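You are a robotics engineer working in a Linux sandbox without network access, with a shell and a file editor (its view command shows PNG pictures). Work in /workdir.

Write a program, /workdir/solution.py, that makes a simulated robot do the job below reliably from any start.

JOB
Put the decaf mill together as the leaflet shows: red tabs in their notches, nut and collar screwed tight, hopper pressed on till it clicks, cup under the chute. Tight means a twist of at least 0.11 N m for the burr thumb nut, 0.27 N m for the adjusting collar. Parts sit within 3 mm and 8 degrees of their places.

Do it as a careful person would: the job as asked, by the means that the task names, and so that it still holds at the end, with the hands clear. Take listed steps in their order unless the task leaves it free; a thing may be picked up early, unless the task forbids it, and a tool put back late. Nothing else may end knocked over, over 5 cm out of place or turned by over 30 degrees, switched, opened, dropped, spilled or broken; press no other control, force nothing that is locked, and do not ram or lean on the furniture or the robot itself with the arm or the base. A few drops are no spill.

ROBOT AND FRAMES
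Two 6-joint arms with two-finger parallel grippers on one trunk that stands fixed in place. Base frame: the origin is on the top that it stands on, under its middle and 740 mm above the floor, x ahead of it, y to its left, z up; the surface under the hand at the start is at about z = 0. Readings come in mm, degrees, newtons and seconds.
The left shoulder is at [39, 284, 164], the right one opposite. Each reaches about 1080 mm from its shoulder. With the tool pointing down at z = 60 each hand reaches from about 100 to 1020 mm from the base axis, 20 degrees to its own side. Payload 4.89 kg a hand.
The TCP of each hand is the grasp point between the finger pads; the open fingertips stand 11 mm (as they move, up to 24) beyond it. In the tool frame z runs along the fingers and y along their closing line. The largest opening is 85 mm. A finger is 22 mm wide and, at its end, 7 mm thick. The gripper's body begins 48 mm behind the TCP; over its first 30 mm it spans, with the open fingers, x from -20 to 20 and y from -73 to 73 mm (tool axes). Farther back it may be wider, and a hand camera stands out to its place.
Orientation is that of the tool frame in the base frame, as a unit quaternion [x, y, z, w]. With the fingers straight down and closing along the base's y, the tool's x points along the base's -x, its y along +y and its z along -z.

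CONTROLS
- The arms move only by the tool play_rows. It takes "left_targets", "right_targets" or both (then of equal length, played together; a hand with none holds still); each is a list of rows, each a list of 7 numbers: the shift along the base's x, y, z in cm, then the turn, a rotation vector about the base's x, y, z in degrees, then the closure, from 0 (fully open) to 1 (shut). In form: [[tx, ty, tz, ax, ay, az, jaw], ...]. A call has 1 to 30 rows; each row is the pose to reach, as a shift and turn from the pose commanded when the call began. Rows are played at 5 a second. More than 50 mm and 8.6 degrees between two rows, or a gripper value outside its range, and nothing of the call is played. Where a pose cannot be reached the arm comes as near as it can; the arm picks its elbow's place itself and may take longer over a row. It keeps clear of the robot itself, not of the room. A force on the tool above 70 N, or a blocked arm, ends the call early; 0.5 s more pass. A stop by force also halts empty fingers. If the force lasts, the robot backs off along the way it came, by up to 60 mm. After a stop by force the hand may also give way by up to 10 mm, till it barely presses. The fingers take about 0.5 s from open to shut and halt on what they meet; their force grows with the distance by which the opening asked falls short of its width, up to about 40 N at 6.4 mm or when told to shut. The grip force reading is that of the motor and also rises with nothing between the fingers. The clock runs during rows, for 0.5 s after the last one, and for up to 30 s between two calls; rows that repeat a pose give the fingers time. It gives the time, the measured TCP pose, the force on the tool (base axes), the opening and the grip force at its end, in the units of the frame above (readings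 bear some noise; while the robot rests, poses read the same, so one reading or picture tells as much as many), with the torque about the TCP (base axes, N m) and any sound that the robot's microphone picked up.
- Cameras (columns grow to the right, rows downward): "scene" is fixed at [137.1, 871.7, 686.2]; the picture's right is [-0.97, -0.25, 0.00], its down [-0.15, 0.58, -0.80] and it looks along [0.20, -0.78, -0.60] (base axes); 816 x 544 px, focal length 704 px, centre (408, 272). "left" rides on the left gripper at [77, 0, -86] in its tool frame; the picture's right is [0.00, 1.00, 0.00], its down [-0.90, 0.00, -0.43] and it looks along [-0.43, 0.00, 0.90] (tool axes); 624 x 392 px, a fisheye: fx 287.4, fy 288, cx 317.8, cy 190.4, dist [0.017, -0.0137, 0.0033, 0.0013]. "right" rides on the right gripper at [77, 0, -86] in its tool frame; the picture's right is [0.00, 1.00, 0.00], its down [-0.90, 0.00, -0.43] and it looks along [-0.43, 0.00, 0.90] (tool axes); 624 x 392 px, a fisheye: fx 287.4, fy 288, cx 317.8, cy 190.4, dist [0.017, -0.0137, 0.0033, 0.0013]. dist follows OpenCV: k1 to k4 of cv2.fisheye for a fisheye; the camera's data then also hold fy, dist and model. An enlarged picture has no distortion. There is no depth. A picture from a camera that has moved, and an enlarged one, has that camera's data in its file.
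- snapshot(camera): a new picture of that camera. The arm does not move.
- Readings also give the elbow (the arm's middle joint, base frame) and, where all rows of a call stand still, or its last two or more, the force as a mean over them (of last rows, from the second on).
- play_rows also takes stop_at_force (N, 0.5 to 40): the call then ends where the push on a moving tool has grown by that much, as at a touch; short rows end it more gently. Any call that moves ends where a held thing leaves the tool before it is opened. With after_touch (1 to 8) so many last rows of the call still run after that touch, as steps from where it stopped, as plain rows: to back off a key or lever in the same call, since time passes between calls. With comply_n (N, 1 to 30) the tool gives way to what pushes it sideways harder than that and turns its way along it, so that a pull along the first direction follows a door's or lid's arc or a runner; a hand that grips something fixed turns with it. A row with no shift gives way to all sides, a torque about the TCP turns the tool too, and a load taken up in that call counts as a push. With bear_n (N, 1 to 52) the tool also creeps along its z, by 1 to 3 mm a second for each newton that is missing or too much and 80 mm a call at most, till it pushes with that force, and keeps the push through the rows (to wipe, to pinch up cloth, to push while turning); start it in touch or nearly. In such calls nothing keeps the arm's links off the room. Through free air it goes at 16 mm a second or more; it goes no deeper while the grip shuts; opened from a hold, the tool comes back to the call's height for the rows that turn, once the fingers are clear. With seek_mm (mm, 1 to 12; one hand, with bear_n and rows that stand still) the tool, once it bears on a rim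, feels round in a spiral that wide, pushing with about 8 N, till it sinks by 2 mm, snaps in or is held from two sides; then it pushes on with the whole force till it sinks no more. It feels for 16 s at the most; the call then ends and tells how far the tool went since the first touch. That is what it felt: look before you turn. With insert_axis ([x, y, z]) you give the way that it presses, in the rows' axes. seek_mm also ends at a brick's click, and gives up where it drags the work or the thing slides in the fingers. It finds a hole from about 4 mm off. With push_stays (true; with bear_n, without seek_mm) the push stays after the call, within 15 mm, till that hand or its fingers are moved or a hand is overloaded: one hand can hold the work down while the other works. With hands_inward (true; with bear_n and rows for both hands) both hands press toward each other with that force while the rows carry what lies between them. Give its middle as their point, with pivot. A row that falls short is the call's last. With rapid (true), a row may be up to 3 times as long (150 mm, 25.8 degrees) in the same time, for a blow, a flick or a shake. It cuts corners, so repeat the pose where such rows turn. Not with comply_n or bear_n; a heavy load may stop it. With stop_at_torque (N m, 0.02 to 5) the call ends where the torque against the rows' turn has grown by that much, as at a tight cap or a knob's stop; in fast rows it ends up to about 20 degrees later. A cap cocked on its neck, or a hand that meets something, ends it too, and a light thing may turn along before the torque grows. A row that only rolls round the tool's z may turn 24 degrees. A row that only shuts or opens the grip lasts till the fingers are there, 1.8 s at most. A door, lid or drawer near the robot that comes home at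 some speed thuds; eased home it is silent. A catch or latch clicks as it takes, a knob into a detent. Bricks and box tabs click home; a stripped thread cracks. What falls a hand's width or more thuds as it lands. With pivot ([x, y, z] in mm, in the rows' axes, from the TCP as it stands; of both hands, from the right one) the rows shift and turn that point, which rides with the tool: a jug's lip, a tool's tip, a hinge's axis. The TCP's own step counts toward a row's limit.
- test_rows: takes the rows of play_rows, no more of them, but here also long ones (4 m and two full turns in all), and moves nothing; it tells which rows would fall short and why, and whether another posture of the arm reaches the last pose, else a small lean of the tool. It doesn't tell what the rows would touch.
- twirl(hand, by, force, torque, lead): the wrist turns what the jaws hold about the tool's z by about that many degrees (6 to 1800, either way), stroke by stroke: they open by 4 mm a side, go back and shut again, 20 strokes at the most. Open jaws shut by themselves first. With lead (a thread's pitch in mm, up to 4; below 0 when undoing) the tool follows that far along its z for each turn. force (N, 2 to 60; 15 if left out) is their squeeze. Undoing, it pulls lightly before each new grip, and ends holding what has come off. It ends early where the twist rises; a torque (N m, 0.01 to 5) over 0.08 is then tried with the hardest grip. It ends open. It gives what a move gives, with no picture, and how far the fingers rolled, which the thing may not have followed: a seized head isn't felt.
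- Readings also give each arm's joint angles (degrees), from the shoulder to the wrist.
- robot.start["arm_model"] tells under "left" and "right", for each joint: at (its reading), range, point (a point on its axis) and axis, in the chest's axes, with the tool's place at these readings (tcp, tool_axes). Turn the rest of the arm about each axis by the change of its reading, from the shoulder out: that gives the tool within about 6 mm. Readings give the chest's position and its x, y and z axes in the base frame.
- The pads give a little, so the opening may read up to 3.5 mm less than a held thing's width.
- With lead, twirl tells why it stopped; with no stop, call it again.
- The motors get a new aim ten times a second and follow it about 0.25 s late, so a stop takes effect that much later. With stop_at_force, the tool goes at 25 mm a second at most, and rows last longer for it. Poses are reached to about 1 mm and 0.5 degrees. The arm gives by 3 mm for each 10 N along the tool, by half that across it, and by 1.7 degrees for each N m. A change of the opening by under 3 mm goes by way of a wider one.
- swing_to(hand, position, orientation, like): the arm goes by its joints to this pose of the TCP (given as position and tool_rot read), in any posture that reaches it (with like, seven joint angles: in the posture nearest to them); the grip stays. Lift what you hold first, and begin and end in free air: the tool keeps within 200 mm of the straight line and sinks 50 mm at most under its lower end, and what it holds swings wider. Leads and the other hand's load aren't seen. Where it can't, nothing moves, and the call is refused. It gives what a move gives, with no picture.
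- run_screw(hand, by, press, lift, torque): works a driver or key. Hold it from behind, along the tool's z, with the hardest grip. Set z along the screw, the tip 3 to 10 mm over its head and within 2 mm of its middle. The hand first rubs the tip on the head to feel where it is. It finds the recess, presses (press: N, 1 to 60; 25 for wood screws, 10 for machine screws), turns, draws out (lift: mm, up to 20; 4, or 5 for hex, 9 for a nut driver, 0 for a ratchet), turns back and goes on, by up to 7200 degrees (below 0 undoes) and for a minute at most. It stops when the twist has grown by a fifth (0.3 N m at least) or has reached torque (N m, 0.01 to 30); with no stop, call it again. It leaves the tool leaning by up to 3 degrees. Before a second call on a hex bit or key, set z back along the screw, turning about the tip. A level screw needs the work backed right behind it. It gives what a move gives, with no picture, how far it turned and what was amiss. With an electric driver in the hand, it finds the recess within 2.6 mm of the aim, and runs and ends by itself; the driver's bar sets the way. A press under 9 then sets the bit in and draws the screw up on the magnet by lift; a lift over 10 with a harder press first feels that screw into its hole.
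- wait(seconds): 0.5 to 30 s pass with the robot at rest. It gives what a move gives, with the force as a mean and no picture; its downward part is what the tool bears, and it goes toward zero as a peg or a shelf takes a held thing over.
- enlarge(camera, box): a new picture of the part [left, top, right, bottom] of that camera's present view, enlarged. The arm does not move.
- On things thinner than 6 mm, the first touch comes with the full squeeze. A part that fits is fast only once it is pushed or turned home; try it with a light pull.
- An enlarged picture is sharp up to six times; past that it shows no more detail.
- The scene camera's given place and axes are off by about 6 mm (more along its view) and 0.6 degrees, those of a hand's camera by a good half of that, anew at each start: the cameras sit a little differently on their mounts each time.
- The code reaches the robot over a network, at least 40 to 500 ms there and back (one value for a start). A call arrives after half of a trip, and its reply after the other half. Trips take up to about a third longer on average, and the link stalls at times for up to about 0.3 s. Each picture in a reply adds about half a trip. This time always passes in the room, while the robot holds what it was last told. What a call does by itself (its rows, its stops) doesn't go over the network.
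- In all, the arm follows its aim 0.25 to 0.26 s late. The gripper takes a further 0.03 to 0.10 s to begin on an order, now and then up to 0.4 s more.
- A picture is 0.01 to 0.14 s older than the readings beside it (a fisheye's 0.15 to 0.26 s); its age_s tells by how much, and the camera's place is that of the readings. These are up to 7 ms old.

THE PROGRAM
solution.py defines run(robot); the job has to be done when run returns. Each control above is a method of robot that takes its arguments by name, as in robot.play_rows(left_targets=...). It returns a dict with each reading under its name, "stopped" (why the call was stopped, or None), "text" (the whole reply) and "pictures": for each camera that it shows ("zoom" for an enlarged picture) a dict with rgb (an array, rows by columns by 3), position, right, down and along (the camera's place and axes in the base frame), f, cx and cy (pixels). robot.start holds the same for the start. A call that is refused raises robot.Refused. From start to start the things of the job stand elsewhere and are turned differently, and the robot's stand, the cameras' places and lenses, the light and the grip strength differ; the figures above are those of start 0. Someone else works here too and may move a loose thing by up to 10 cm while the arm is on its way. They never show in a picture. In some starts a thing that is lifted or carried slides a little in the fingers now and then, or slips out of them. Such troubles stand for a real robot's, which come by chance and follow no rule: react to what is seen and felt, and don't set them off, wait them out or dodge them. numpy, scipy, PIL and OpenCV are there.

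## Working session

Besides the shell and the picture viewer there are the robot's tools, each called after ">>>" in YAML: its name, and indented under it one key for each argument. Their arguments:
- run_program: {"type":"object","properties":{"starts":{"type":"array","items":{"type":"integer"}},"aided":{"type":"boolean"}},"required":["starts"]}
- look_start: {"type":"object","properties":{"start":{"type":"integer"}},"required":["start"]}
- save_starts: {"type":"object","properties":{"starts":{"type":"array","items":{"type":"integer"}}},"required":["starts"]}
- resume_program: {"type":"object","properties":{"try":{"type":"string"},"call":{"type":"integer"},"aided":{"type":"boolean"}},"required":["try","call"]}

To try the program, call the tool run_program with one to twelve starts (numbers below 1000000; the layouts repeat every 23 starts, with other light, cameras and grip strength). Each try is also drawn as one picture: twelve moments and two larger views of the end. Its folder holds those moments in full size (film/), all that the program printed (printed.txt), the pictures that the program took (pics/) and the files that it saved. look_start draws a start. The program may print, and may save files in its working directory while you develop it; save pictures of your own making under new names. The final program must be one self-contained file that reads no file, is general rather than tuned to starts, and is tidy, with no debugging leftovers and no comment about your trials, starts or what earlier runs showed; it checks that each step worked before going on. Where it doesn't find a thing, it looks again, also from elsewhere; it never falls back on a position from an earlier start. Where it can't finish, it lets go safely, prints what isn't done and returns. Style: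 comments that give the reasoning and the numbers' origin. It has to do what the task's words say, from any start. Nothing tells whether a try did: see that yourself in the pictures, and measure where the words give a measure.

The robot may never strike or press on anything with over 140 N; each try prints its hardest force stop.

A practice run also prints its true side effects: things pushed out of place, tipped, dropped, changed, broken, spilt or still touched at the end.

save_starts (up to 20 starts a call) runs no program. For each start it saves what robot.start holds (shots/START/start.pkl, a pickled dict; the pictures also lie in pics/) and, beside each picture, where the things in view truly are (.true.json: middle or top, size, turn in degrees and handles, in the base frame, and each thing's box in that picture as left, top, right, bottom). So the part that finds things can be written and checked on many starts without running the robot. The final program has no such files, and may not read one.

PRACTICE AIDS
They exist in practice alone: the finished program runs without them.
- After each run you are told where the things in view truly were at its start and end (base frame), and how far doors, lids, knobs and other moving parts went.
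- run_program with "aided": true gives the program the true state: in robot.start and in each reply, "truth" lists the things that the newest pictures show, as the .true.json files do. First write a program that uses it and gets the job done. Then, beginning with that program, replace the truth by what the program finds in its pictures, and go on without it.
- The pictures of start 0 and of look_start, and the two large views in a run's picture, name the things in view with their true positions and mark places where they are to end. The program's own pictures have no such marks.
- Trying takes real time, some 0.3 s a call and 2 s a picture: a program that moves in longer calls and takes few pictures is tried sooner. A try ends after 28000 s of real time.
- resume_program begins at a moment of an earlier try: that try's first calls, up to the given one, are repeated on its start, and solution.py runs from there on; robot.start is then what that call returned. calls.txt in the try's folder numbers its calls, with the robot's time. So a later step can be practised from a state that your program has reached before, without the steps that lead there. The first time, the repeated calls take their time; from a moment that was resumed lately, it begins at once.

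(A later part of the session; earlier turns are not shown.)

View /workdir/view/a.jpg

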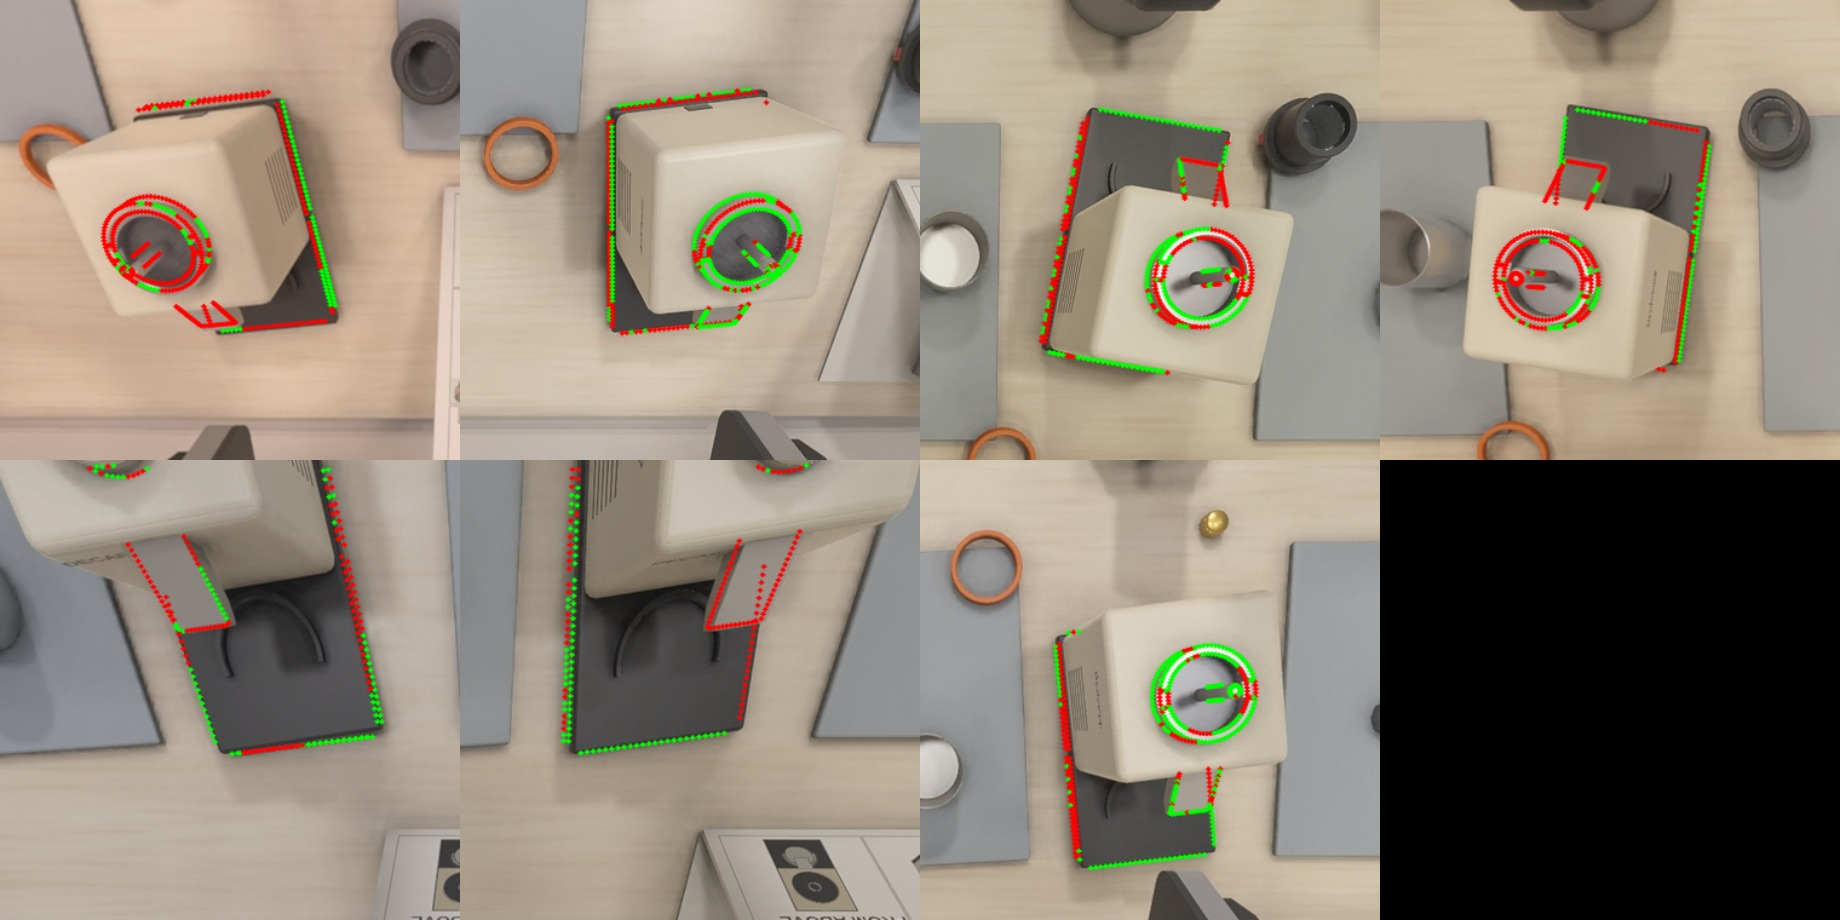

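```bash
cd /workdir && wc -l src/* dev/*.py && cat src/1_basics.py src/2a_shape.py src/2b_parts.py
```

```text
    93 src/1_basics.py
   100 src/2a_shape.py
    92 src/2b_parts.py
   229 src/3_vision.py
    87 src/3b_search.py
   123 src/4_kinematics.py
   234 src/5_rig.py
   178 src/6_scene.py
    53 dev/base.py
    15 dev/c1.py
    20 dev/c2.py
    24 dev/c3.py
    25 dev/cov.py
     6 dev/d0.py
    12 dev/d1.py
    12 dev/d2.py
    26 dev/d3.py
    22 dev/d4.py
    12 dev/d5.py
    17 dev/d6.py
    14 dev/d7.py
    18 dev/g1.py
    28 dev/g2.py
    55 dev/harness.py
    20 dev/ho.py
   209 dev/j1.py
    21 dev/k1.py
   114 dev/lib.py
    23 dev/m1.py
    19 dev/m2.py
    25 dev/m3.py
    15 dev/ortho.py
    18 dev/prof.py
    23 dev/r1.py
    20 dev/r2.py
    29 dev/r3.py
    11 dev/s1.py
    16 dev/sheet.py
    13 dev/t1.py
    28 dev/t2.py
    50 dev/t3.py
    32 dev/t4.py
    14 dev/t5.py
    14 dev/tile.py
  2209 total
import itertools

import cv2
import numpy as np
from scipy.spatial.transform import Rotation

HANDS = ("left", "right")
X, Y, Z = np.eye(3)
DOWN = np.diag([-1.0, 1.0, -1.0])  # fingers down, closing along y, camera on the robot's side


class Trouble(Exception):
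    """A step did not work out. The message says what was seen or felt."""


def other(hand):
    return HANDS[hand == "left"]


def norm(v):
    return float(np.linalg.norm(v))


def unit(v):
    return np.asarray(v, float) / (np.linalg.norm(v, axis=-1, keepdims=True) + 1e-12)


def turn(vector):
    """Rotation matrix of a rotation vector in degrees."""
    return cv2.Rodrigues(np.radians(np.asarray(vector, float)))[0]


def turn_of(matrix):
    """Rotation vector, in degrees, of a rotation matrix."""
    return Rotation.from_matrix(matrix).as_rotvec(degrees=True)


def swing(a, b):
    """The shortest rotation that takes direction a to direction b."""
    a, b = unit(a), unit(b)
    axis = np.cross(a, b)
    if norm(axis) < 1e-9:
        return np.eye(3) if a @ b > 0 else turn(180 * unit(np.cross(a, [0.3, 0.5, 0.8])))
    return turn(unit(axis) * np.degrees(np.arctan2(norm(axis), a @ b)))


def angle(a, b):
    return float(np.degrees(np.arccos(np.clip(unit(a) @ unit(b), -1, 1))))


def wrap(degrees, period=360):
    return (degrees + period / 2) % period - period / 2


def heading(v):
    return float(np.degrees(np.arctan2(v[1], v[0])))


def circle(radius, z, count, start=0.0):
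    a = np.linspace(0, 2 * np.pi, count, endpoint=False) + start
    return np.column_stack([radius * np.cos(a), radius * np.sin(a), np.full(count, z)])


class Pose:
    """A rigid placement: `a @ b` chains two, `a(points)` maps points."""

    def __init__(self, p=(0, 0, 0), R=None):
        self.p = np.array(p, float)
        self.R = np.eye(3) if R is None else np.array(R, float)

    def __matmul__(self, inner):
        return Pose(self(inner.p), self.R @ inner.R)

    def __call__(self, points):
        return np.asarray(points, float) @ self.R.T + self.p

    def inverse(self):
        return Pose(-self.p @ self.R, self.R.T)

    def shifted(self, by):
        return Pose(self.p + by, self.R)

    def turned(self, rotation, about):
        return Pose(about + rotation @ (self.p - about), rotation @ self.R)

    def toward(self, goal, share):
        return Pose(self.p + share * (goal.p - self.p), turn(share * turn_of(goal.R @ self.R.T)) @ self.R)

    @property
    def axis(self):
        return self.R[:, 2]


# ---------------------------------------------------------------------------------------------
# Shapes. All sizes are in mm, measured on enlarged pictures of the parts; z = 0 is the foot.
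# ---------------------------------------------------------------------------------------------

class Shape:
    """Turned sections, plus straight edges and boxes, with the edges that they show to an eye.

    sections: outlines of (radius, z) corners, which hide what lies behind them
    rims:     circles (radius, z) that show as edges
    walls:    (radius, z, radius, z) of cylinders and cones whose outline shows
    lines:    straight edges, as two points;  boxes: (low corner, high corner), which hide too"""

    GRID = 0.25

    def __init__(self, sections=(), rims=(), walls=(), lines=(), boxes=()):
        self.sections, self.rims, self.walls = list(sections), list(rims), list(walls)
        self.lines, self.boxes = list(lines), [np.array(b, float) for b in boxes]
        corners = np.array([c for s in self.sections for c in s] + self.rims + [(0, 0)], float)
        self.radius, self.height = corners.max(axis=0)
        solid = np.zeros((int(self.height / self.GRID) + 6, int(self.radius / self.GRID) + 4), np.uint8)
        for section in self.sections:
            cv2.fillPoly(solid, [np.round(np.array(section) / self.GRID + [0, 2]).astype(np.int32)], 1)
        self.solid = cv2.erode(solid, np.ones((5, 5), np.uint8)) > 0  # so that no edge hides itself
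        points, tangents, numbers = [], [], []
        for number, (radius, z) in enumerate(self.rims):
            points.append(circle(radius, z, int(24 + 2 * radius), start=number))
            tangents.append(np.cross(Z, points[-1]) / radius)
            numbers += [number] * len(points[-1])
        for number, ends in enumerate(self.lines, len(self.rims)):
            points.append(self._along(*np.array(ends, float)))
            tangents.append(np.tile(unit(np.subtract(ends[1], ends[0])), (len(points[-1]), 1)))
            numbers += [number] * len(points[-1])
        self.fixed = np.vstack(points), np.vstack(tangents), np.array(numbers, int)
        self.span = np.linalg.norm(self.fixed[0] - Z * self.height / 2, axis=1).max()

    @staticmethod
    def _along(a, b):
        count = int(np.clip(norm(b - a) / 2, 3, 24))
        return a + (b - a) * (np.arange(count)[:, None] + 0.5) / count

    def hides(self, points, eye):
        """Which points (in the shape's frame) lie behind the shape."""
        hidden = hidden_by(self.boxes, points, eye)
        if self.sections and len(points):
            rays = unit(eye - points)
            # March along each ray through the ball that holds the sections.
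            low = min(z for section in self.sections for _, z in section)
            middle, size = Z * (low + self.height) / 2, np.hypot(self.radius, (self.height - low) / 2)
            nearest = np.sum((middle - points) * rays, axis=1)
            way = np.maximum(nearest - size, 0.4)[:, None] + np.arange(0, 2 * size, 0.9)
            x, y, z = (points[:, k, None] + way * rays[:, k, None] for k in range(3))
            rows = np.clip(z / self.GRID + 2.5, 0, self.solid.shape[0] - 1).astype(int)
            columns = np.minimum(np.hypot(x, y) / self.GRID + 0.5, self.solid.shape[1] - 1).astype(int)
            hidden |= self.solid[rows, columns].any(axis=1)
        return hidden

    def edges(self, eye, most=9999):
        """Points, tangents and edge numbers of all that an eye (in the shape's frame) sees."""
        points, tangents, numbers = ([part] for part in self.fixed)
        out, bearing = np.hypot(eye[0], eye[1]) + 1e-6, np.arctan2(eye[1], eye[0])
        for number, (r0, z0, r1, z1) in enumerate(self.walls, len(self.rims) + len(self.lines)):
            # A cone's outline is where the ray from the eye touches it.
            cosine = (r0 + (r1 - r0) / (z1 - z0) * (eye[2] - z0)) / out
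            for a in bearing + np.arccos(cosine) * np.array([-1, 1]) if abs(cosine) < 0.95 else ():
                radial = np.array([np.cos(a), np.sin(a), 0])
                ends = r0 * radial + z0 * Z, r1 * radial + z1 * Z
                points.append(self._along(*ends))
                tangents.append(np.tile(unit(ends[1] - ends[0]), (len(points[-1]), 1)))
                numbers.append(np.full(len(points[-1]), number))
        total = sum(map(len, numbers))
        some = np.linspace(0, total - 1, min(total, most)).astype(int)
        points, tangents, numbers = np.vstack(points)[some], np.vstack(tangents)[some], np.concatenate(numbers)[some]
        endways = np.abs(np.sum(unit(eye - points) * tangents, axis=1)) > 0.97
        keep = ~self.hides(points, eye) & ~endways
        return points[keep], tangents[keep], numbers[keep]

    def resting(self, axis):
        """Its pose when it lies on z = 0 with its axis this way and its middle over the origin."""
        radii, heights = np.transpose(self.rims)
        lowest = np.min(heights * axis[2] - radii * np.hypot(axis[0], axis[1]))
        return Pose([*(-axis[:2] * self.height / 2), -lowest], swing(Z, axis))


def tip_reach(gap):
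    """How far the fingertips stand beyond the TCP at an opening (found by touching the table)."""
    return float(np.interp(gap, [0, 17, 34, 51, 68.7, 85], [24.0, 24.1, 22.8, 20.5, 16.5, 10.8]))


def finger_boxes(gap):
    """The pads, their backs, the links and the palm, in the tool frame, a little too large."""
    tip, inner = tip_reach(gap), gap / 2
    boxes = [((-20, -40, -80), (20, 40, -46))]
    for side in (-1, 1):
        for half, y0, y1, z0, z1 in ((11.5, inner - 0.3, inner + 8, tip - 39, tip + 0.7),
                                     (9, inner, inner + 14, tip - 45, tip - 5),
                                     (20, min(inner, 14), inner + 32, -60, tip - 36)):
            boxes.append(((-half, min(side * y0, side * y1), z0), (half, max(side * y0, side * y1), z1)))
    return np.array(boxes, float)



def tube(inner, outer, z0, z1):
    return [(inner, z0), (outer, z0), (outer, z1), (inner, z1)]


class Part:
    """shape:  as it stands on the table, the way up that it is fitted
    skin:   a circle (radius, z) within it, where its colour is read
    colour: its lightness and warmth against the table's (see `tone`), and their spreads
    grip:   height of the fingertips above its foot, and the opening that it then reads
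    entry:  height of its foot above the table where it meets the close fit that guides it
    seat:   height of its foot above the table once it is on the mill"""

    def __init__(self, title, shape, skin, colour, grip, entry, seat):
        self.title, self.shape, self.entry, self.seat = title, shape, entry, seat
        self.skin = circle(*skin, count=10)
        self.tone, self.tone_spread = np.reshape(colour, (2, 2))
        self.tips, self.width = grip
        self.middle = Z * shape.height / 2


PARTS = {  # in the leaflet's order
    "sweeper": Part("grounds sweeper", Shape(
        [tube(4.3, 21.5, 0, 2.6), tube(4.3, 8, 0, 13.7)],
        [(21.5, 0.2), (21.5, 2.4), (8, 13.5), (4.35, 13.7), (5.5, 0)], [(8, 6, 8, 13.5)]),
        skin=(14, 1.5), colour=(0, -0.13, 0.25, 0.06), grip=(7.5, 15.7), entry=167, seat=125),
    "cone": Part("cone burr", Shape(
        [[(4.3, 0), (15, 0), (14, 9.5), (8.7, 18), (4.3, 18)]],
        [(15.1, 0.3), (8.7, 18), (4.35, 18), (4.35, 0)], [(15.1, 0, 14, 9.5), (14, 9.5, 8.7, 18)]),
        skin=(9, 7), colour=(-0.6, -0.18, 0.3, 0.09), grip=(3, 28), entry=167, seat=139),
    "nut": Part("burr thumb nut", Shape(
        [[(4.2, 0), (9.4, 0), (9.4, 11), (8, 13.2), (4, 14.4), (0, 14.6), (0, 11), (4.2, 11)]],
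        [(9.4, 0.1), (9.1, 10.9), (7.9, 13.2), (4.3, 0), (4, 14.4)], [(9.4, 0, 9.4, 11)]),
        skin=(5, 7), colour=(-0.25, 0.55, 0.4, 0.15), grip=(3.5, 18.4), entry=167, seat=157),
    "ring": Part("ring burr", Shape(
        [tube(17, 22.4, 0, 35.6), tube(17, 27.4, 5.6, 10.7)],
        [(22.3, 35.2), (16.9, 35.6), (27.4, 10.6), (27.4, 5.8), (22.3, 0.4), (16.9, 0)], [(22.4, 11, 22.4, 35)]),
        skin=(20, 20), colour=(-0.96, -0.15, 0.3, 0.1), grip=(18, 43.6), entry=136, seat=131),
    "collar": Part("adjusting collar", Shape(
        [tube(28.3, 29.9, 0, 17.6), tube(23, 29.9, 13.7, 17.6)],
        [(29.9, 17.4), (23, 17.5), (29.9, 0.3), (23, 13.7), (28.3, 0)], [(29.9, 0, 29.9, 17.4)]),
        skin=(27, 16), colour=(-0.05, -0.15, 0.45, 0.09), grip=(6, 59.4), entry=153, seat=129),
    "seal": Part("hopper seal", Shape(
        [tube(22.3, 26.9, 0, 8.6)],
        [(26.9, 8), (26.9, 0.5), (22.3, 8.5), (22.5, 0.6)], [(26.9, 0.5, 26.9, 8)]),
        skin=(24.6, 5), colour=(-0.5, 0.82, 0.35, 0.22), grip=(2.5, 53.5), entry=167, seat=147),
    "hopper": Part("small hopper", Shape(  # clear plastic: it hides nothing
        [], [(38.4, 72), (36.4, 71.8), (24.6, 0), (22.8, 0.2), (36.5, 38), (22.8, 13.7)],
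        [(38.4, 38, 38.4, 72), (24.6, 14, 38.4, 38), (24.6, 0, 24.6, 14)]),
        skin=(31, 27), colour=(-0.55, 0.1, 0.2, 0.1), grip=(50, 79), entry=167, seat=156),
    "lid": Part("small hopper lid", Shape(
        [tube(0, 36, 0, 7), tube(0, 41, 6.7, 9.2), tube(0, 11, 7, 26.5)],
        [(41, 9.1), (41, 6.8), (11, 25.6), (36, 0.5)], [(11, 9.5, 11, 25.6)]),
        skin=(25, 7), colour=(-0.9, -0.19, 0.35, 0.07), grip=(13, 22.4), entry=228, seat=221),
    "cup": Part("grounds cup", Shape(
        [tube(25.6, 27, 0, 55), tube(0, 27, 0, 1.6)],
        [(26.8, 55), (25.8, 55), (27, 1.5), (25.2, 1.8)], [(27, 1.5, 27, 55)]),
        skin=(26, 30), colour=(-0.42, -0.11, 0.28, 0.12), grip=(30, 53.2), entry=19, seat=14),
}
TAB = (27.5, 3.5, 17)  # the ring's two red tabs, on its y axis: radius, height, width in degrees

# The mill's frame: origin on the table under the shaft, x toward the chute, notches on the y axis.
PLATE, BODY = ((-60, -54.3, 0), (128, 54.3, 14)), ((-55, -50, 0), (45, 50, 125))
CHUTE = ((40, -13, 83), (77, 13, 121))
HOLDER = 80.5  # from the shaft to the middle of the cup's place


def mill_shape(fitted=(), outline=False):
    """The burr seat and shaft with the parts now on them; with `outline` also plate and chute."""
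    sections = [tube(23, 28, 124.8, 136.1), [(0, 125), (4, 125), (4, 165.8), (2.8, 167), (0, 167)]]
    rims, walls = [(23, 136.1), (27.95, 136.1), (2.85, 167), (28, 124.8)], [(4, 135, 4, 155)]
    lines = [((x, s * 23.2, 136.1), (x, s * 27.2, 136.1)) for x in (-5, 5) for s in (-1, 1)]
    for part in (PARTS[name] for name in fitted if name != "cup"):
        sections += [np.add(section, (0, part.seat)) for section in part.shape.sections]
        rims += [(radius, z + part.seat) for radius, z in part.shape.rims]
        walls += [np.add(wall, (0, part.seat, 0, part.seat)) for wall in part.shape.walls]
    if outline:
        lines += [((x, -48, z), (x, 48, z)) for x in (-60, 128) for z in (1, 13.2)]
        lines += [((x, s * 54.3, z), (x + 86, s * 54.3, z)) for x in (-54, 36) for s in (-1, 1) for z in (1, 13.2)]
        lines += [((46, s * 12.7, 119), (75.5, s * 12.7, 98)) for s in (-1, 1)] + [((75.5, -12, 98), (75.5, 12, 98))]
    return Shape(sections, rims, walls, lines, [np.add(box, [[0.5, 0.5, 0], [-0.5, -0.5, -1]]) for box in (PLATE, BODY)])


# The boards that most parts lie on, and the leaflet: an easel whose face, with its printed grid,
# leans back at 59 degrees from the middle of its lower edge.
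BOARD_BOX = ((-125, -105, 0), (125, 105, 8))
BOARD = Shape(lines=[((s * 125, -100, 7), (s * 125, 100, 7)) for s in (-1, 1)]
              + [((-120, s * 105, 7), (120, s * 105, 7)) for s in (-1, 1)])
FACE, FACE_BOX = Pose(R=turn(-59 * Y)), ((0, -212, -165), (308, 212, 3))
LEAFLET = Shape(lines=[FACE([(up, -202, 0), (up, 202, 0)]) for up in (0, 8, 95, 183, 271)]
                + [FACE([(8, y, 0), (271, y, 0)]) for y in (-210, -202, -101, 0, 101, 202, 210)])
```

```bash
cd /workdir && cat src/3_vision.py src/3b_search.py
```

```text
# ---------------------------------------------------------------------------------------------
# Seeing: the edges of a shape are laid over enlarged pictures and moved till they match.
# ---------------------------------------------------------------------------------------------

def camera_pose(data):
    axes = np.column_stack([data["right"], data["down"], data["along"]])
    return Pose(data["position"], Rotation.from_matrix(axes).as_matrix())


class Picture:
    """An enlarged picture of a hand camera: a plain pinhole view."""

    def __init__(self, data, hand, mounts, tool, gap):
        self.hand, self.mounts, self.tool, self.gap = hand, mounts, tool, gap
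        self.stated = camera_pose(data)
        self.f = data["f"]
        self.centre = np.array([data["cx"], data["cy"]]) - 0.5  # array indices count pixel middles
        self.rgb = np.asarray(data["rgb"])[..., :3]
        self.size = np.array(self.rgb.shape[1::-1])
        self.open = np.ones(self.rgb.shape[:2], np.float32)  # 0 where known things block the view
        self._slopes, self.fields = {}, {}

    def blank(self, points):
        """Leave out of searches the part of the picture that these points span."""
        pixels, depth = self.project(points)
        if np.any(depth > 20):
            cv2.fillConvexPoly(self.open, cv2.convexHull(np.clip(pixels[depth > 20], -9000, 9000).astype(np.int32)), 0)
            self.fields = {}

    @property
    def eye(self):
        return self.stated @ self.mounts[self.hand]

    def project(self, points):
        """Pixels and depths of points of the base frame."""
        q = self.eye.inverse()(points)
        depth = np.maximum(q[..., 2], 1.0)
        return self.centre + self.f * q[..., :2] / depth[..., None], depth

    def shows(self, points, margin=4):
        pixels, depth = self.project(points)
        inside = (depth > 30) & np.all((pixels > margin) & (pixels < self.size - margin), axis=-1)
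        local = self.tool.inverse()
        return inside & ~hidden_by(finger_boxes(self.gap), local(points), local(self.eye.p))

    def colours(self, points):
        return sample(self.rgb, self.project(points)[0]).astype(float)

    def slopes(self, blur):
        """Gradients (x and y of each colour), scaled so that a clean edge reads as its step.

        They are of the logarithm, so that edges count alike on black and on white parts and in
        any light; the 25 added keeps the grain of the darkest pixels from counting."""
        level = int(round(2 * np.log2(max(blur, 1.0))))
        if level not in self._slopes:
            sigma = 2 ** (level / 2)
            soft = cv2.GaussianBlur(np.log(self.rgb.astype(np.float32) + 25), (0, 0), sigma)
            scale = np.hypot(sigma, 1.0) * np.sqrt(2 * np.pi) / 8
            self._slopes = dict(list(self._slopes.items())[-1:])  # they are large: keep two sets
            self._slopes[level] = [cv2.Sobel(soft, -1, 1 - k, k, scale=scale) for k in (0, 1)]
        return self._slopes[level]

    def contrast(self, pixels, normals, blur):
        """How strong an edge runs square to `normals` at `pixels`; slanting ones count less."""
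        gx, gy = (sample(g, pixels) for g in self.slopes(blur))
        nx, ny = (normals[..., k, None].astype(np.float32) for k in (0, 1))
        across = np.sqrt(np.mean((gx * nx + gy * ny) ** 2, axis=-1))
        along = np.sqrt(np.mean((gy * nx - gx * ny) ** 2, axis=-1))
        return np.maximum(across - 0.7 * along, 0)


def sample(image, pixels):
    flat = np.asarray(pixels, np.float32).reshape(-1, 2)
    rows = np.resize(flat, (-(-len(flat) // 512) or 1, 512, 2))  # remap wants a 2-D map
    values = cv2.remap(image, rows, None, cv2.INTER_LINEAR, borderMode=cv2.BORDER_REPLICATE)
    return values.reshape(-1, *image.shape[2:])[:len(flat)].reshape(np.shape(pixels)[:-1] + image.shape[2:])


def hidden_by(boxes, points, eye):
    """Which points have one of the boxes (low corner, high corner) between them and the eye."""
    hidden = np.zeros(np.shape(points)[:-1], bool)
    rays = eye - points
    rays = np.where(np.abs(rays) < 1e-6, 1e-6, rays)
    for low, high in boxes:
        a, b = (low - points) / rays, (high - points) / rays
        enter, leave = np.minimum(a, b).max(axis=-1), np.maximum(a, b).min(axis=-1)
        hidden |= (leave > np.maximum(enter, 0)) & (enter < 1)
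    return hidden


def visible_edges(picture, shape, pose, covers=()):
    """The shape's edge points that the picture shows: places, pixel normals, edge numbers."""
    eye = picture.eye.p
    points, tangents, numbers = shape.edges(pose.inverse()(eye))
    points, tangents = pose(points), tangents @ pose.R.T
    keep = picture.shows(points)
    for cover, place in covers:
        keep &= ~cover.hides(place.inverse()(points), place.inverse()(eye))
    points, tangents = points[keep], tangents[keep]
    along = unit(picture.project(points + 0.1 * tangents)[0] - picture.project(points)[0])
    return points, along[:, ::-1] * [1, -1], numbers[keep]


FAINT = 0.06  # an edge of this contrast (6 % in brightness) counts half


class Match:
    """For each visible edge point of a shape, the three best picture edges within `reach` mm."""

    def __init__(self, picture, shape, pose, reach, covers=()):
        self.picture, self.sure = picture, False
        points, self.normals, self.numbers = visible_edges(picture, shape, pose, covers)
        self.local = pose.inverse()(points)
        self.pixels, depth = picture.project(points)
        self.grain = float(np.mean(depth)) / picture.f if len(depth) else 1.0  # mm a pixel
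        span = max(reach / self.grain, 2.5)
        steps = np.linspace(-span, span, 21)
        across = self.normals[:, None]
        strength = picture.contrast(self.pixels[:, None] + steps[:, None] * across, across, span / 7)
        before, here, after = strength[:, :-2], strength[:, 1:-1], strength[:, 2:]
        peaks = np.where((here > before) & (here >= after), here, 0)
        between = 0.5 * (after - before) / np.maximum(2 * here - before - after, 1e-6)
        places = steps[1:-1] + np.clip(between, -1, 1) * (steps[1] - steps[0])
        best = np.argsort(-peaks, axis=1)[:, :3]
        peaks = np.take_along_axis(peaks, best, 1)
        self.offsets = np.take_along_axis(places, best, 1)
        self.trust = peaks ** 2 / (peaks ** 2 + FAINT ** 2) * np.sqrt(peaks / (peaks[:, :1] + 1e-6))

    def misfit(self, pose, slack):
        """Each point's way (mm) to its likeliest edge, the weight of that, and how it moves."""
        points = pose(self.local)
        pixels, depth = self.picture.project(points)
        moved = np.sum((pixels - self.pixels) * self.normals, axis=1)
        gaps = (self.offsets - moved[:, None]) * self.grain
        width = np.inf if self.sure else max(slack, 0.8 * self.grain)
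        weights = self.trust * np.exp(-0.5 * (gaps / width) ** 2)
        rows, best = np.arange(len(gaps)), weights.argmax(axis=1)
        outward = np.sum((pixels - self.picture.centre) * self.normals, axis=1) / self.picture.f
        slope = np.column_stack([self.normals, -outward]) @ self.picture.eye.R.T
        slope *= (self.grain * self.picture.f / depth)[:, None]
        return gaps[rows, best], weights[rows, best], points, slope

    def settled(self, pose):
        """Keep only the edges that `pose` matches, and hold to them however the pose changes."""
        gaps, weights, points, _ = self.misfit(pose, 0.2)
        self.pixels, self.sure = self.picture.project(points)[0], True
        self.offsets, self.trust = gaps[:, None] / self.grain, weights[:, None]
        return self


class Fit:
    """A fitted pose, and the share of the shape's edges that the pictures bear out."""

    def __init__(self, pose, matches):
        self.pose, self.matches = pose, matches
        self.shares = [m.misfit(pose, 0.25)[1] for m in matches]
        self.count = sum(map(len, self.shares))
        self.support = float(np.concatenate(self.shares).mean()) if self.count else 0.0

    def support_of(self, numbers):
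        chosen = np.concatenate([s[np.isin(m.numbers, numbers)] for s, m in zip(self.shares, self.matches)])
        return float(chosen.mean()) if len(chosen) else 0.0


def improve(matches, pose, prior, spread, slack, hands=()):
    """One Gauss-Newton step. `spread` is how far the pose may be off `prior` beforehand: x, y, z
    in mm, then degrees about them. The mounts of the cameras of `hands` are fitted too; the task
    says that they are off by some 3 mm, more along the view, and 0.35 degrees."""
    mounts = matches[0].picture.mounts
    stiffness = 1 / np.array(list(spread) + [2.5, 2.5, 6, 0.35, 0.35, 0.35] * len(hands), float) ** 2
    off = [pose.p - prior.p, turn_of(pose.R @ prior.R.T)]
    for hand in hands:
        off += [mounts[hand].p, turn_of(mounts[hand].R)]
    normal, pull = np.diag(stiffness), -stiffness * np.concatenate(off)
    for match in matches:
        gaps, weights, points, slope = match.misfit(pose, slack)
        rows = np.zeros((len(gaps), len(stiffness)))
        rows[:, :3], rows[:, 3:6] = slope, np.radians(np.cross(points - pose.p, slope))
        if hands:
            eye, k = match.picture.eye, 6 + 6 * hands.index(match.picture.hand)
            rows[:, k:k + 3] = -slope @ eye.R
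            rows[:, k + 3:k + 6] = -np.radians(np.cross(points - eye.p, slope)) @ eye.R
        # Neighbouring points err alike: a picture is worth about 60 independent ones.
        weights = weights * min(1, 60 / max(len(gaps), 1)) / max(slack, match.grain) ** 2
        normal += rows.T @ (rows * weights[:, None])
        pull += rows.T @ (gaps * weights)
    step = np.linalg.solve(normal, pull)
    for hand, change in zip(hands, step[6:].reshape(-1, 6)):
        mounts[hand] = mounts[hand] @ Pose(change[:3], turn(change[3:]))
    return Pose(pose.p + step[:3], turn(step[3:6]) @ pose.R)


def fit(pictures, shape, pose, spread, reaches=(2.4, 1.2, 0.6), covers=(), prior=None):
    """Robust least squares from `pose`, searching ever nearer to the edges."""
    prior = prior or pose
    for reach in reaches:
        matches = [Match(p, shape, pose, reach, covers) for p in pictures]
        for slack in reach * np.array([0.6, 0.5, 0.4, 0.3, 0.3]):
            pose = improve(matches, pose, prior, spread, slack)
    return Fit(pose, matches)


def calibrate(fits, spread):
    """Find a camera's true mount: the one with which single pictures of one thing agree."""
    matches = [m.settled(f.pose) for f in fits for m in f.matches]
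    pose = prior = fits[0].pose
    for _ in range(4):
        pose = improve(matches, pose, prior, spread, 0.2, [matches[0].picture.hand])
    return pose


def slide(picture, shape, pose, reach, covers=(), ways=(X, Y)):
    """Try the shape on a grid of shifts up to `reach` mm; gives the best pose and its score."""
    points, normals, _ = visible_edges(picture, shape, pose, covers)
    if len(points) < 10:
        return pose, 0.0
    thin = slice(None, None, max(1, len(points) // 120))
    points, normals = points[thin], normals[thin]
    pixels, depth = picture.project(points)
    step = max(reach / 14, 0.5)
    ticks = np.arange(-reach, reach + 0.01, step)
    grid = np.array(list(itertools.product(ticks, repeat=len(ways))))
    moves = np.array([picture.project(points + way)[0] - pixels for way in ways])
    strength = picture.contrast(pixels + np.tensordot(grid, moves, 1), normals,
                                0.6 * step * picture.f / depth.mean())
    scores = np.mean(strength / (strength + 2 * FAINT), axis=1)
    return pose.shifted(grid[scores.argmax()] @ np.array(ways)), float(scores.max())



def edge_field(picture, blur):
    """Edge directions as doubled-angle vectors of length 0 to 1, spread over `blur` pixels, and
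    a third layer that is 0 where the view is blocked. Clutter cancels out in such a field."""
    level = int(round(2 * np.log2(max(blur, 1.5))))
    if 0 not in picture.fields:
        gx, gy = picture.slopes(1.4)
        strength = np.mean(gx * gx + gy * gy, axis=-1, keepdims=True) + FAINT ** 2
        picture.fields[0] = np.dstack([np.mean(gx * gx - gy * gy, axis=-1), np.mean(2 * gx * gy, axis=-1)]) / strength
    if level not in picture.fields:
        sigma, open_ = 2 ** (level / 2), picture.open[..., None]
        field = cv2.GaussianBlur(picture.fields[0] * open_, (0, 0), sigma) * np.float32(np.hypot(1, sigma / 1.5))
        field /= np.sqrt(0.5 + np.sum(field ** 2, axis=-1, keepdims=True))
        picture.fields[level] = np.dstack([field * open_, open_])
    return picture.fields[level]


def scan(pictures, shape, R, places, slack):
    """How well (-1 to 1) the pictures bear out the shape, turned by R, at each of many places."""
    total, seen = np.zeros((2, len(places)))
    tiles = (places[:, :2] - places[:, :2].min(axis=0)) // 170 @ [1, 100]
    for picture in pictures:
        eye = picture.eye
        pixels, depths = picture.project(places + R[:, 2] * shape.height / 2)
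        spare = 0.7 * shape.span * picture.f / depths[:, None]
        in_view = np.all((pixels > -spare) & (pixels < picture.size + spare), axis=1) & (depths > 60)
        for tile in np.unique(tiles[in_view]):  # within a tile the shape looks much the same
            here = np.flatnonzero(in_view & (tiles == tile))
            pose = eye.inverse() @ Pose(places[here].mean(axis=0), R)  # in the camera's frame
            points, tangents, _ = shape.edges(pose.inverse().p, 72)
            if len(points) < 8:
                continue
            points, tangents = pose(points), tangents @ pose.R.T
            tx, ty = unit(tangents[:, :2] * points[:, 2:] - points[:, :2] * tangents[:, 2:]).T
            shifts = (eye.inverse()(places[here]) - pose.p).astype(np.float32)
            x, y, z = (shifts[:, k, None] + points[:, k].astype(np.float32) for k in range(3))
            scale, centre = np.float32(picture.f) / np.maximum(z, 30), picture.centre.astype(np.float32)
            field = edge_field(picture, slack * picture.f / np.median(depths[in_view]))
            read = cv2.remap(field, x * scale + centre[0], y * scale + centre[1], cv2.INTER_LINEAR)
            weights = np.zeros((len(points), 3, 2), np.float32)
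            weights[:, 0, 0], weights[:, 1, 0], weights[:, 2, 1] = ty * ty - tx * tx, -2 * tx * ty, 1
            sums = read.reshape(len(here), -1) @ weights.reshape(-1, 2) / len(points)
            total[here] += sums[:, 0]
            seen[here] += sums[:, 1]
    return total / (seen + 0.4)  # what is hardly in view cannot score high


def grid(middle, reach, step):
    """Places on a level grid, up to `reach` (one number, or one for x and one for y) from the middle."""
    xs, ys = (step * np.arange(-(r // step), r // step + 1) for r in np.broadcast_to(reach, 2))
    return np.array([(x, y, 0) for x in xs for y in ys], float) + middle


def directions(tilts, apart):
    """Unit vectors at these angles from the vertical, some `apart` degrees from each other."""
    return [axis for tilt in np.radians(tilts)
            for axis in circle(np.sin(tilt), np.cos(tilt), max(round(360 * np.sin(tilt) / apart), 1))]


def spun(yaws):
    return [Pose(R=turn(yaw * Z)) for yaw in yaws]


def best_places(pictures, shape, stances, places, slack, count=1, apart=20, bonus=None):
    """Scores and poses of the best matches of a shape, put in each stance (a pose) at each place.

    They are `apart` in mm, a right angle between the axes counting as 40 mm; `bonus` adds to a score."""
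    scores, poses = [], []
    for stance in stances:
        edges = scan(pictures, shape, stance.R, places + stance.p, slack)
        top = np.argsort(-edges)[:len(places) // 30 + 5]
        scores.append(edges[top] + (bonus(stance.R, places[top] + stance.p) if bonus else 0))
        poses += [(stance, place) for place in places[top]]
    scores, found = np.concatenate(scores), []
    marks = np.array([(*place[:2], *(28 * stance.axis)) for stance, place in poses])
    while len(found) < count and scores.max() > -1:
        k = scores.argmax()
        found.append((float(scores[k]), poses[k][0].shifted(poses[k][1])))
        scores[np.linalg.norm(marks - marks[k], axis=1) < apart] = -1
    return found


def tone(rgb):
    """Lightness and warmth (red against blue), as logarithms: a camera's cast only shifts them."""
    logs = np.log(np.asarray(rgb, np.float32) + 25)
    return np.stack([logs.mean(axis=-1), logs[..., 0] - logs[..., 2]], axis=-1)
```

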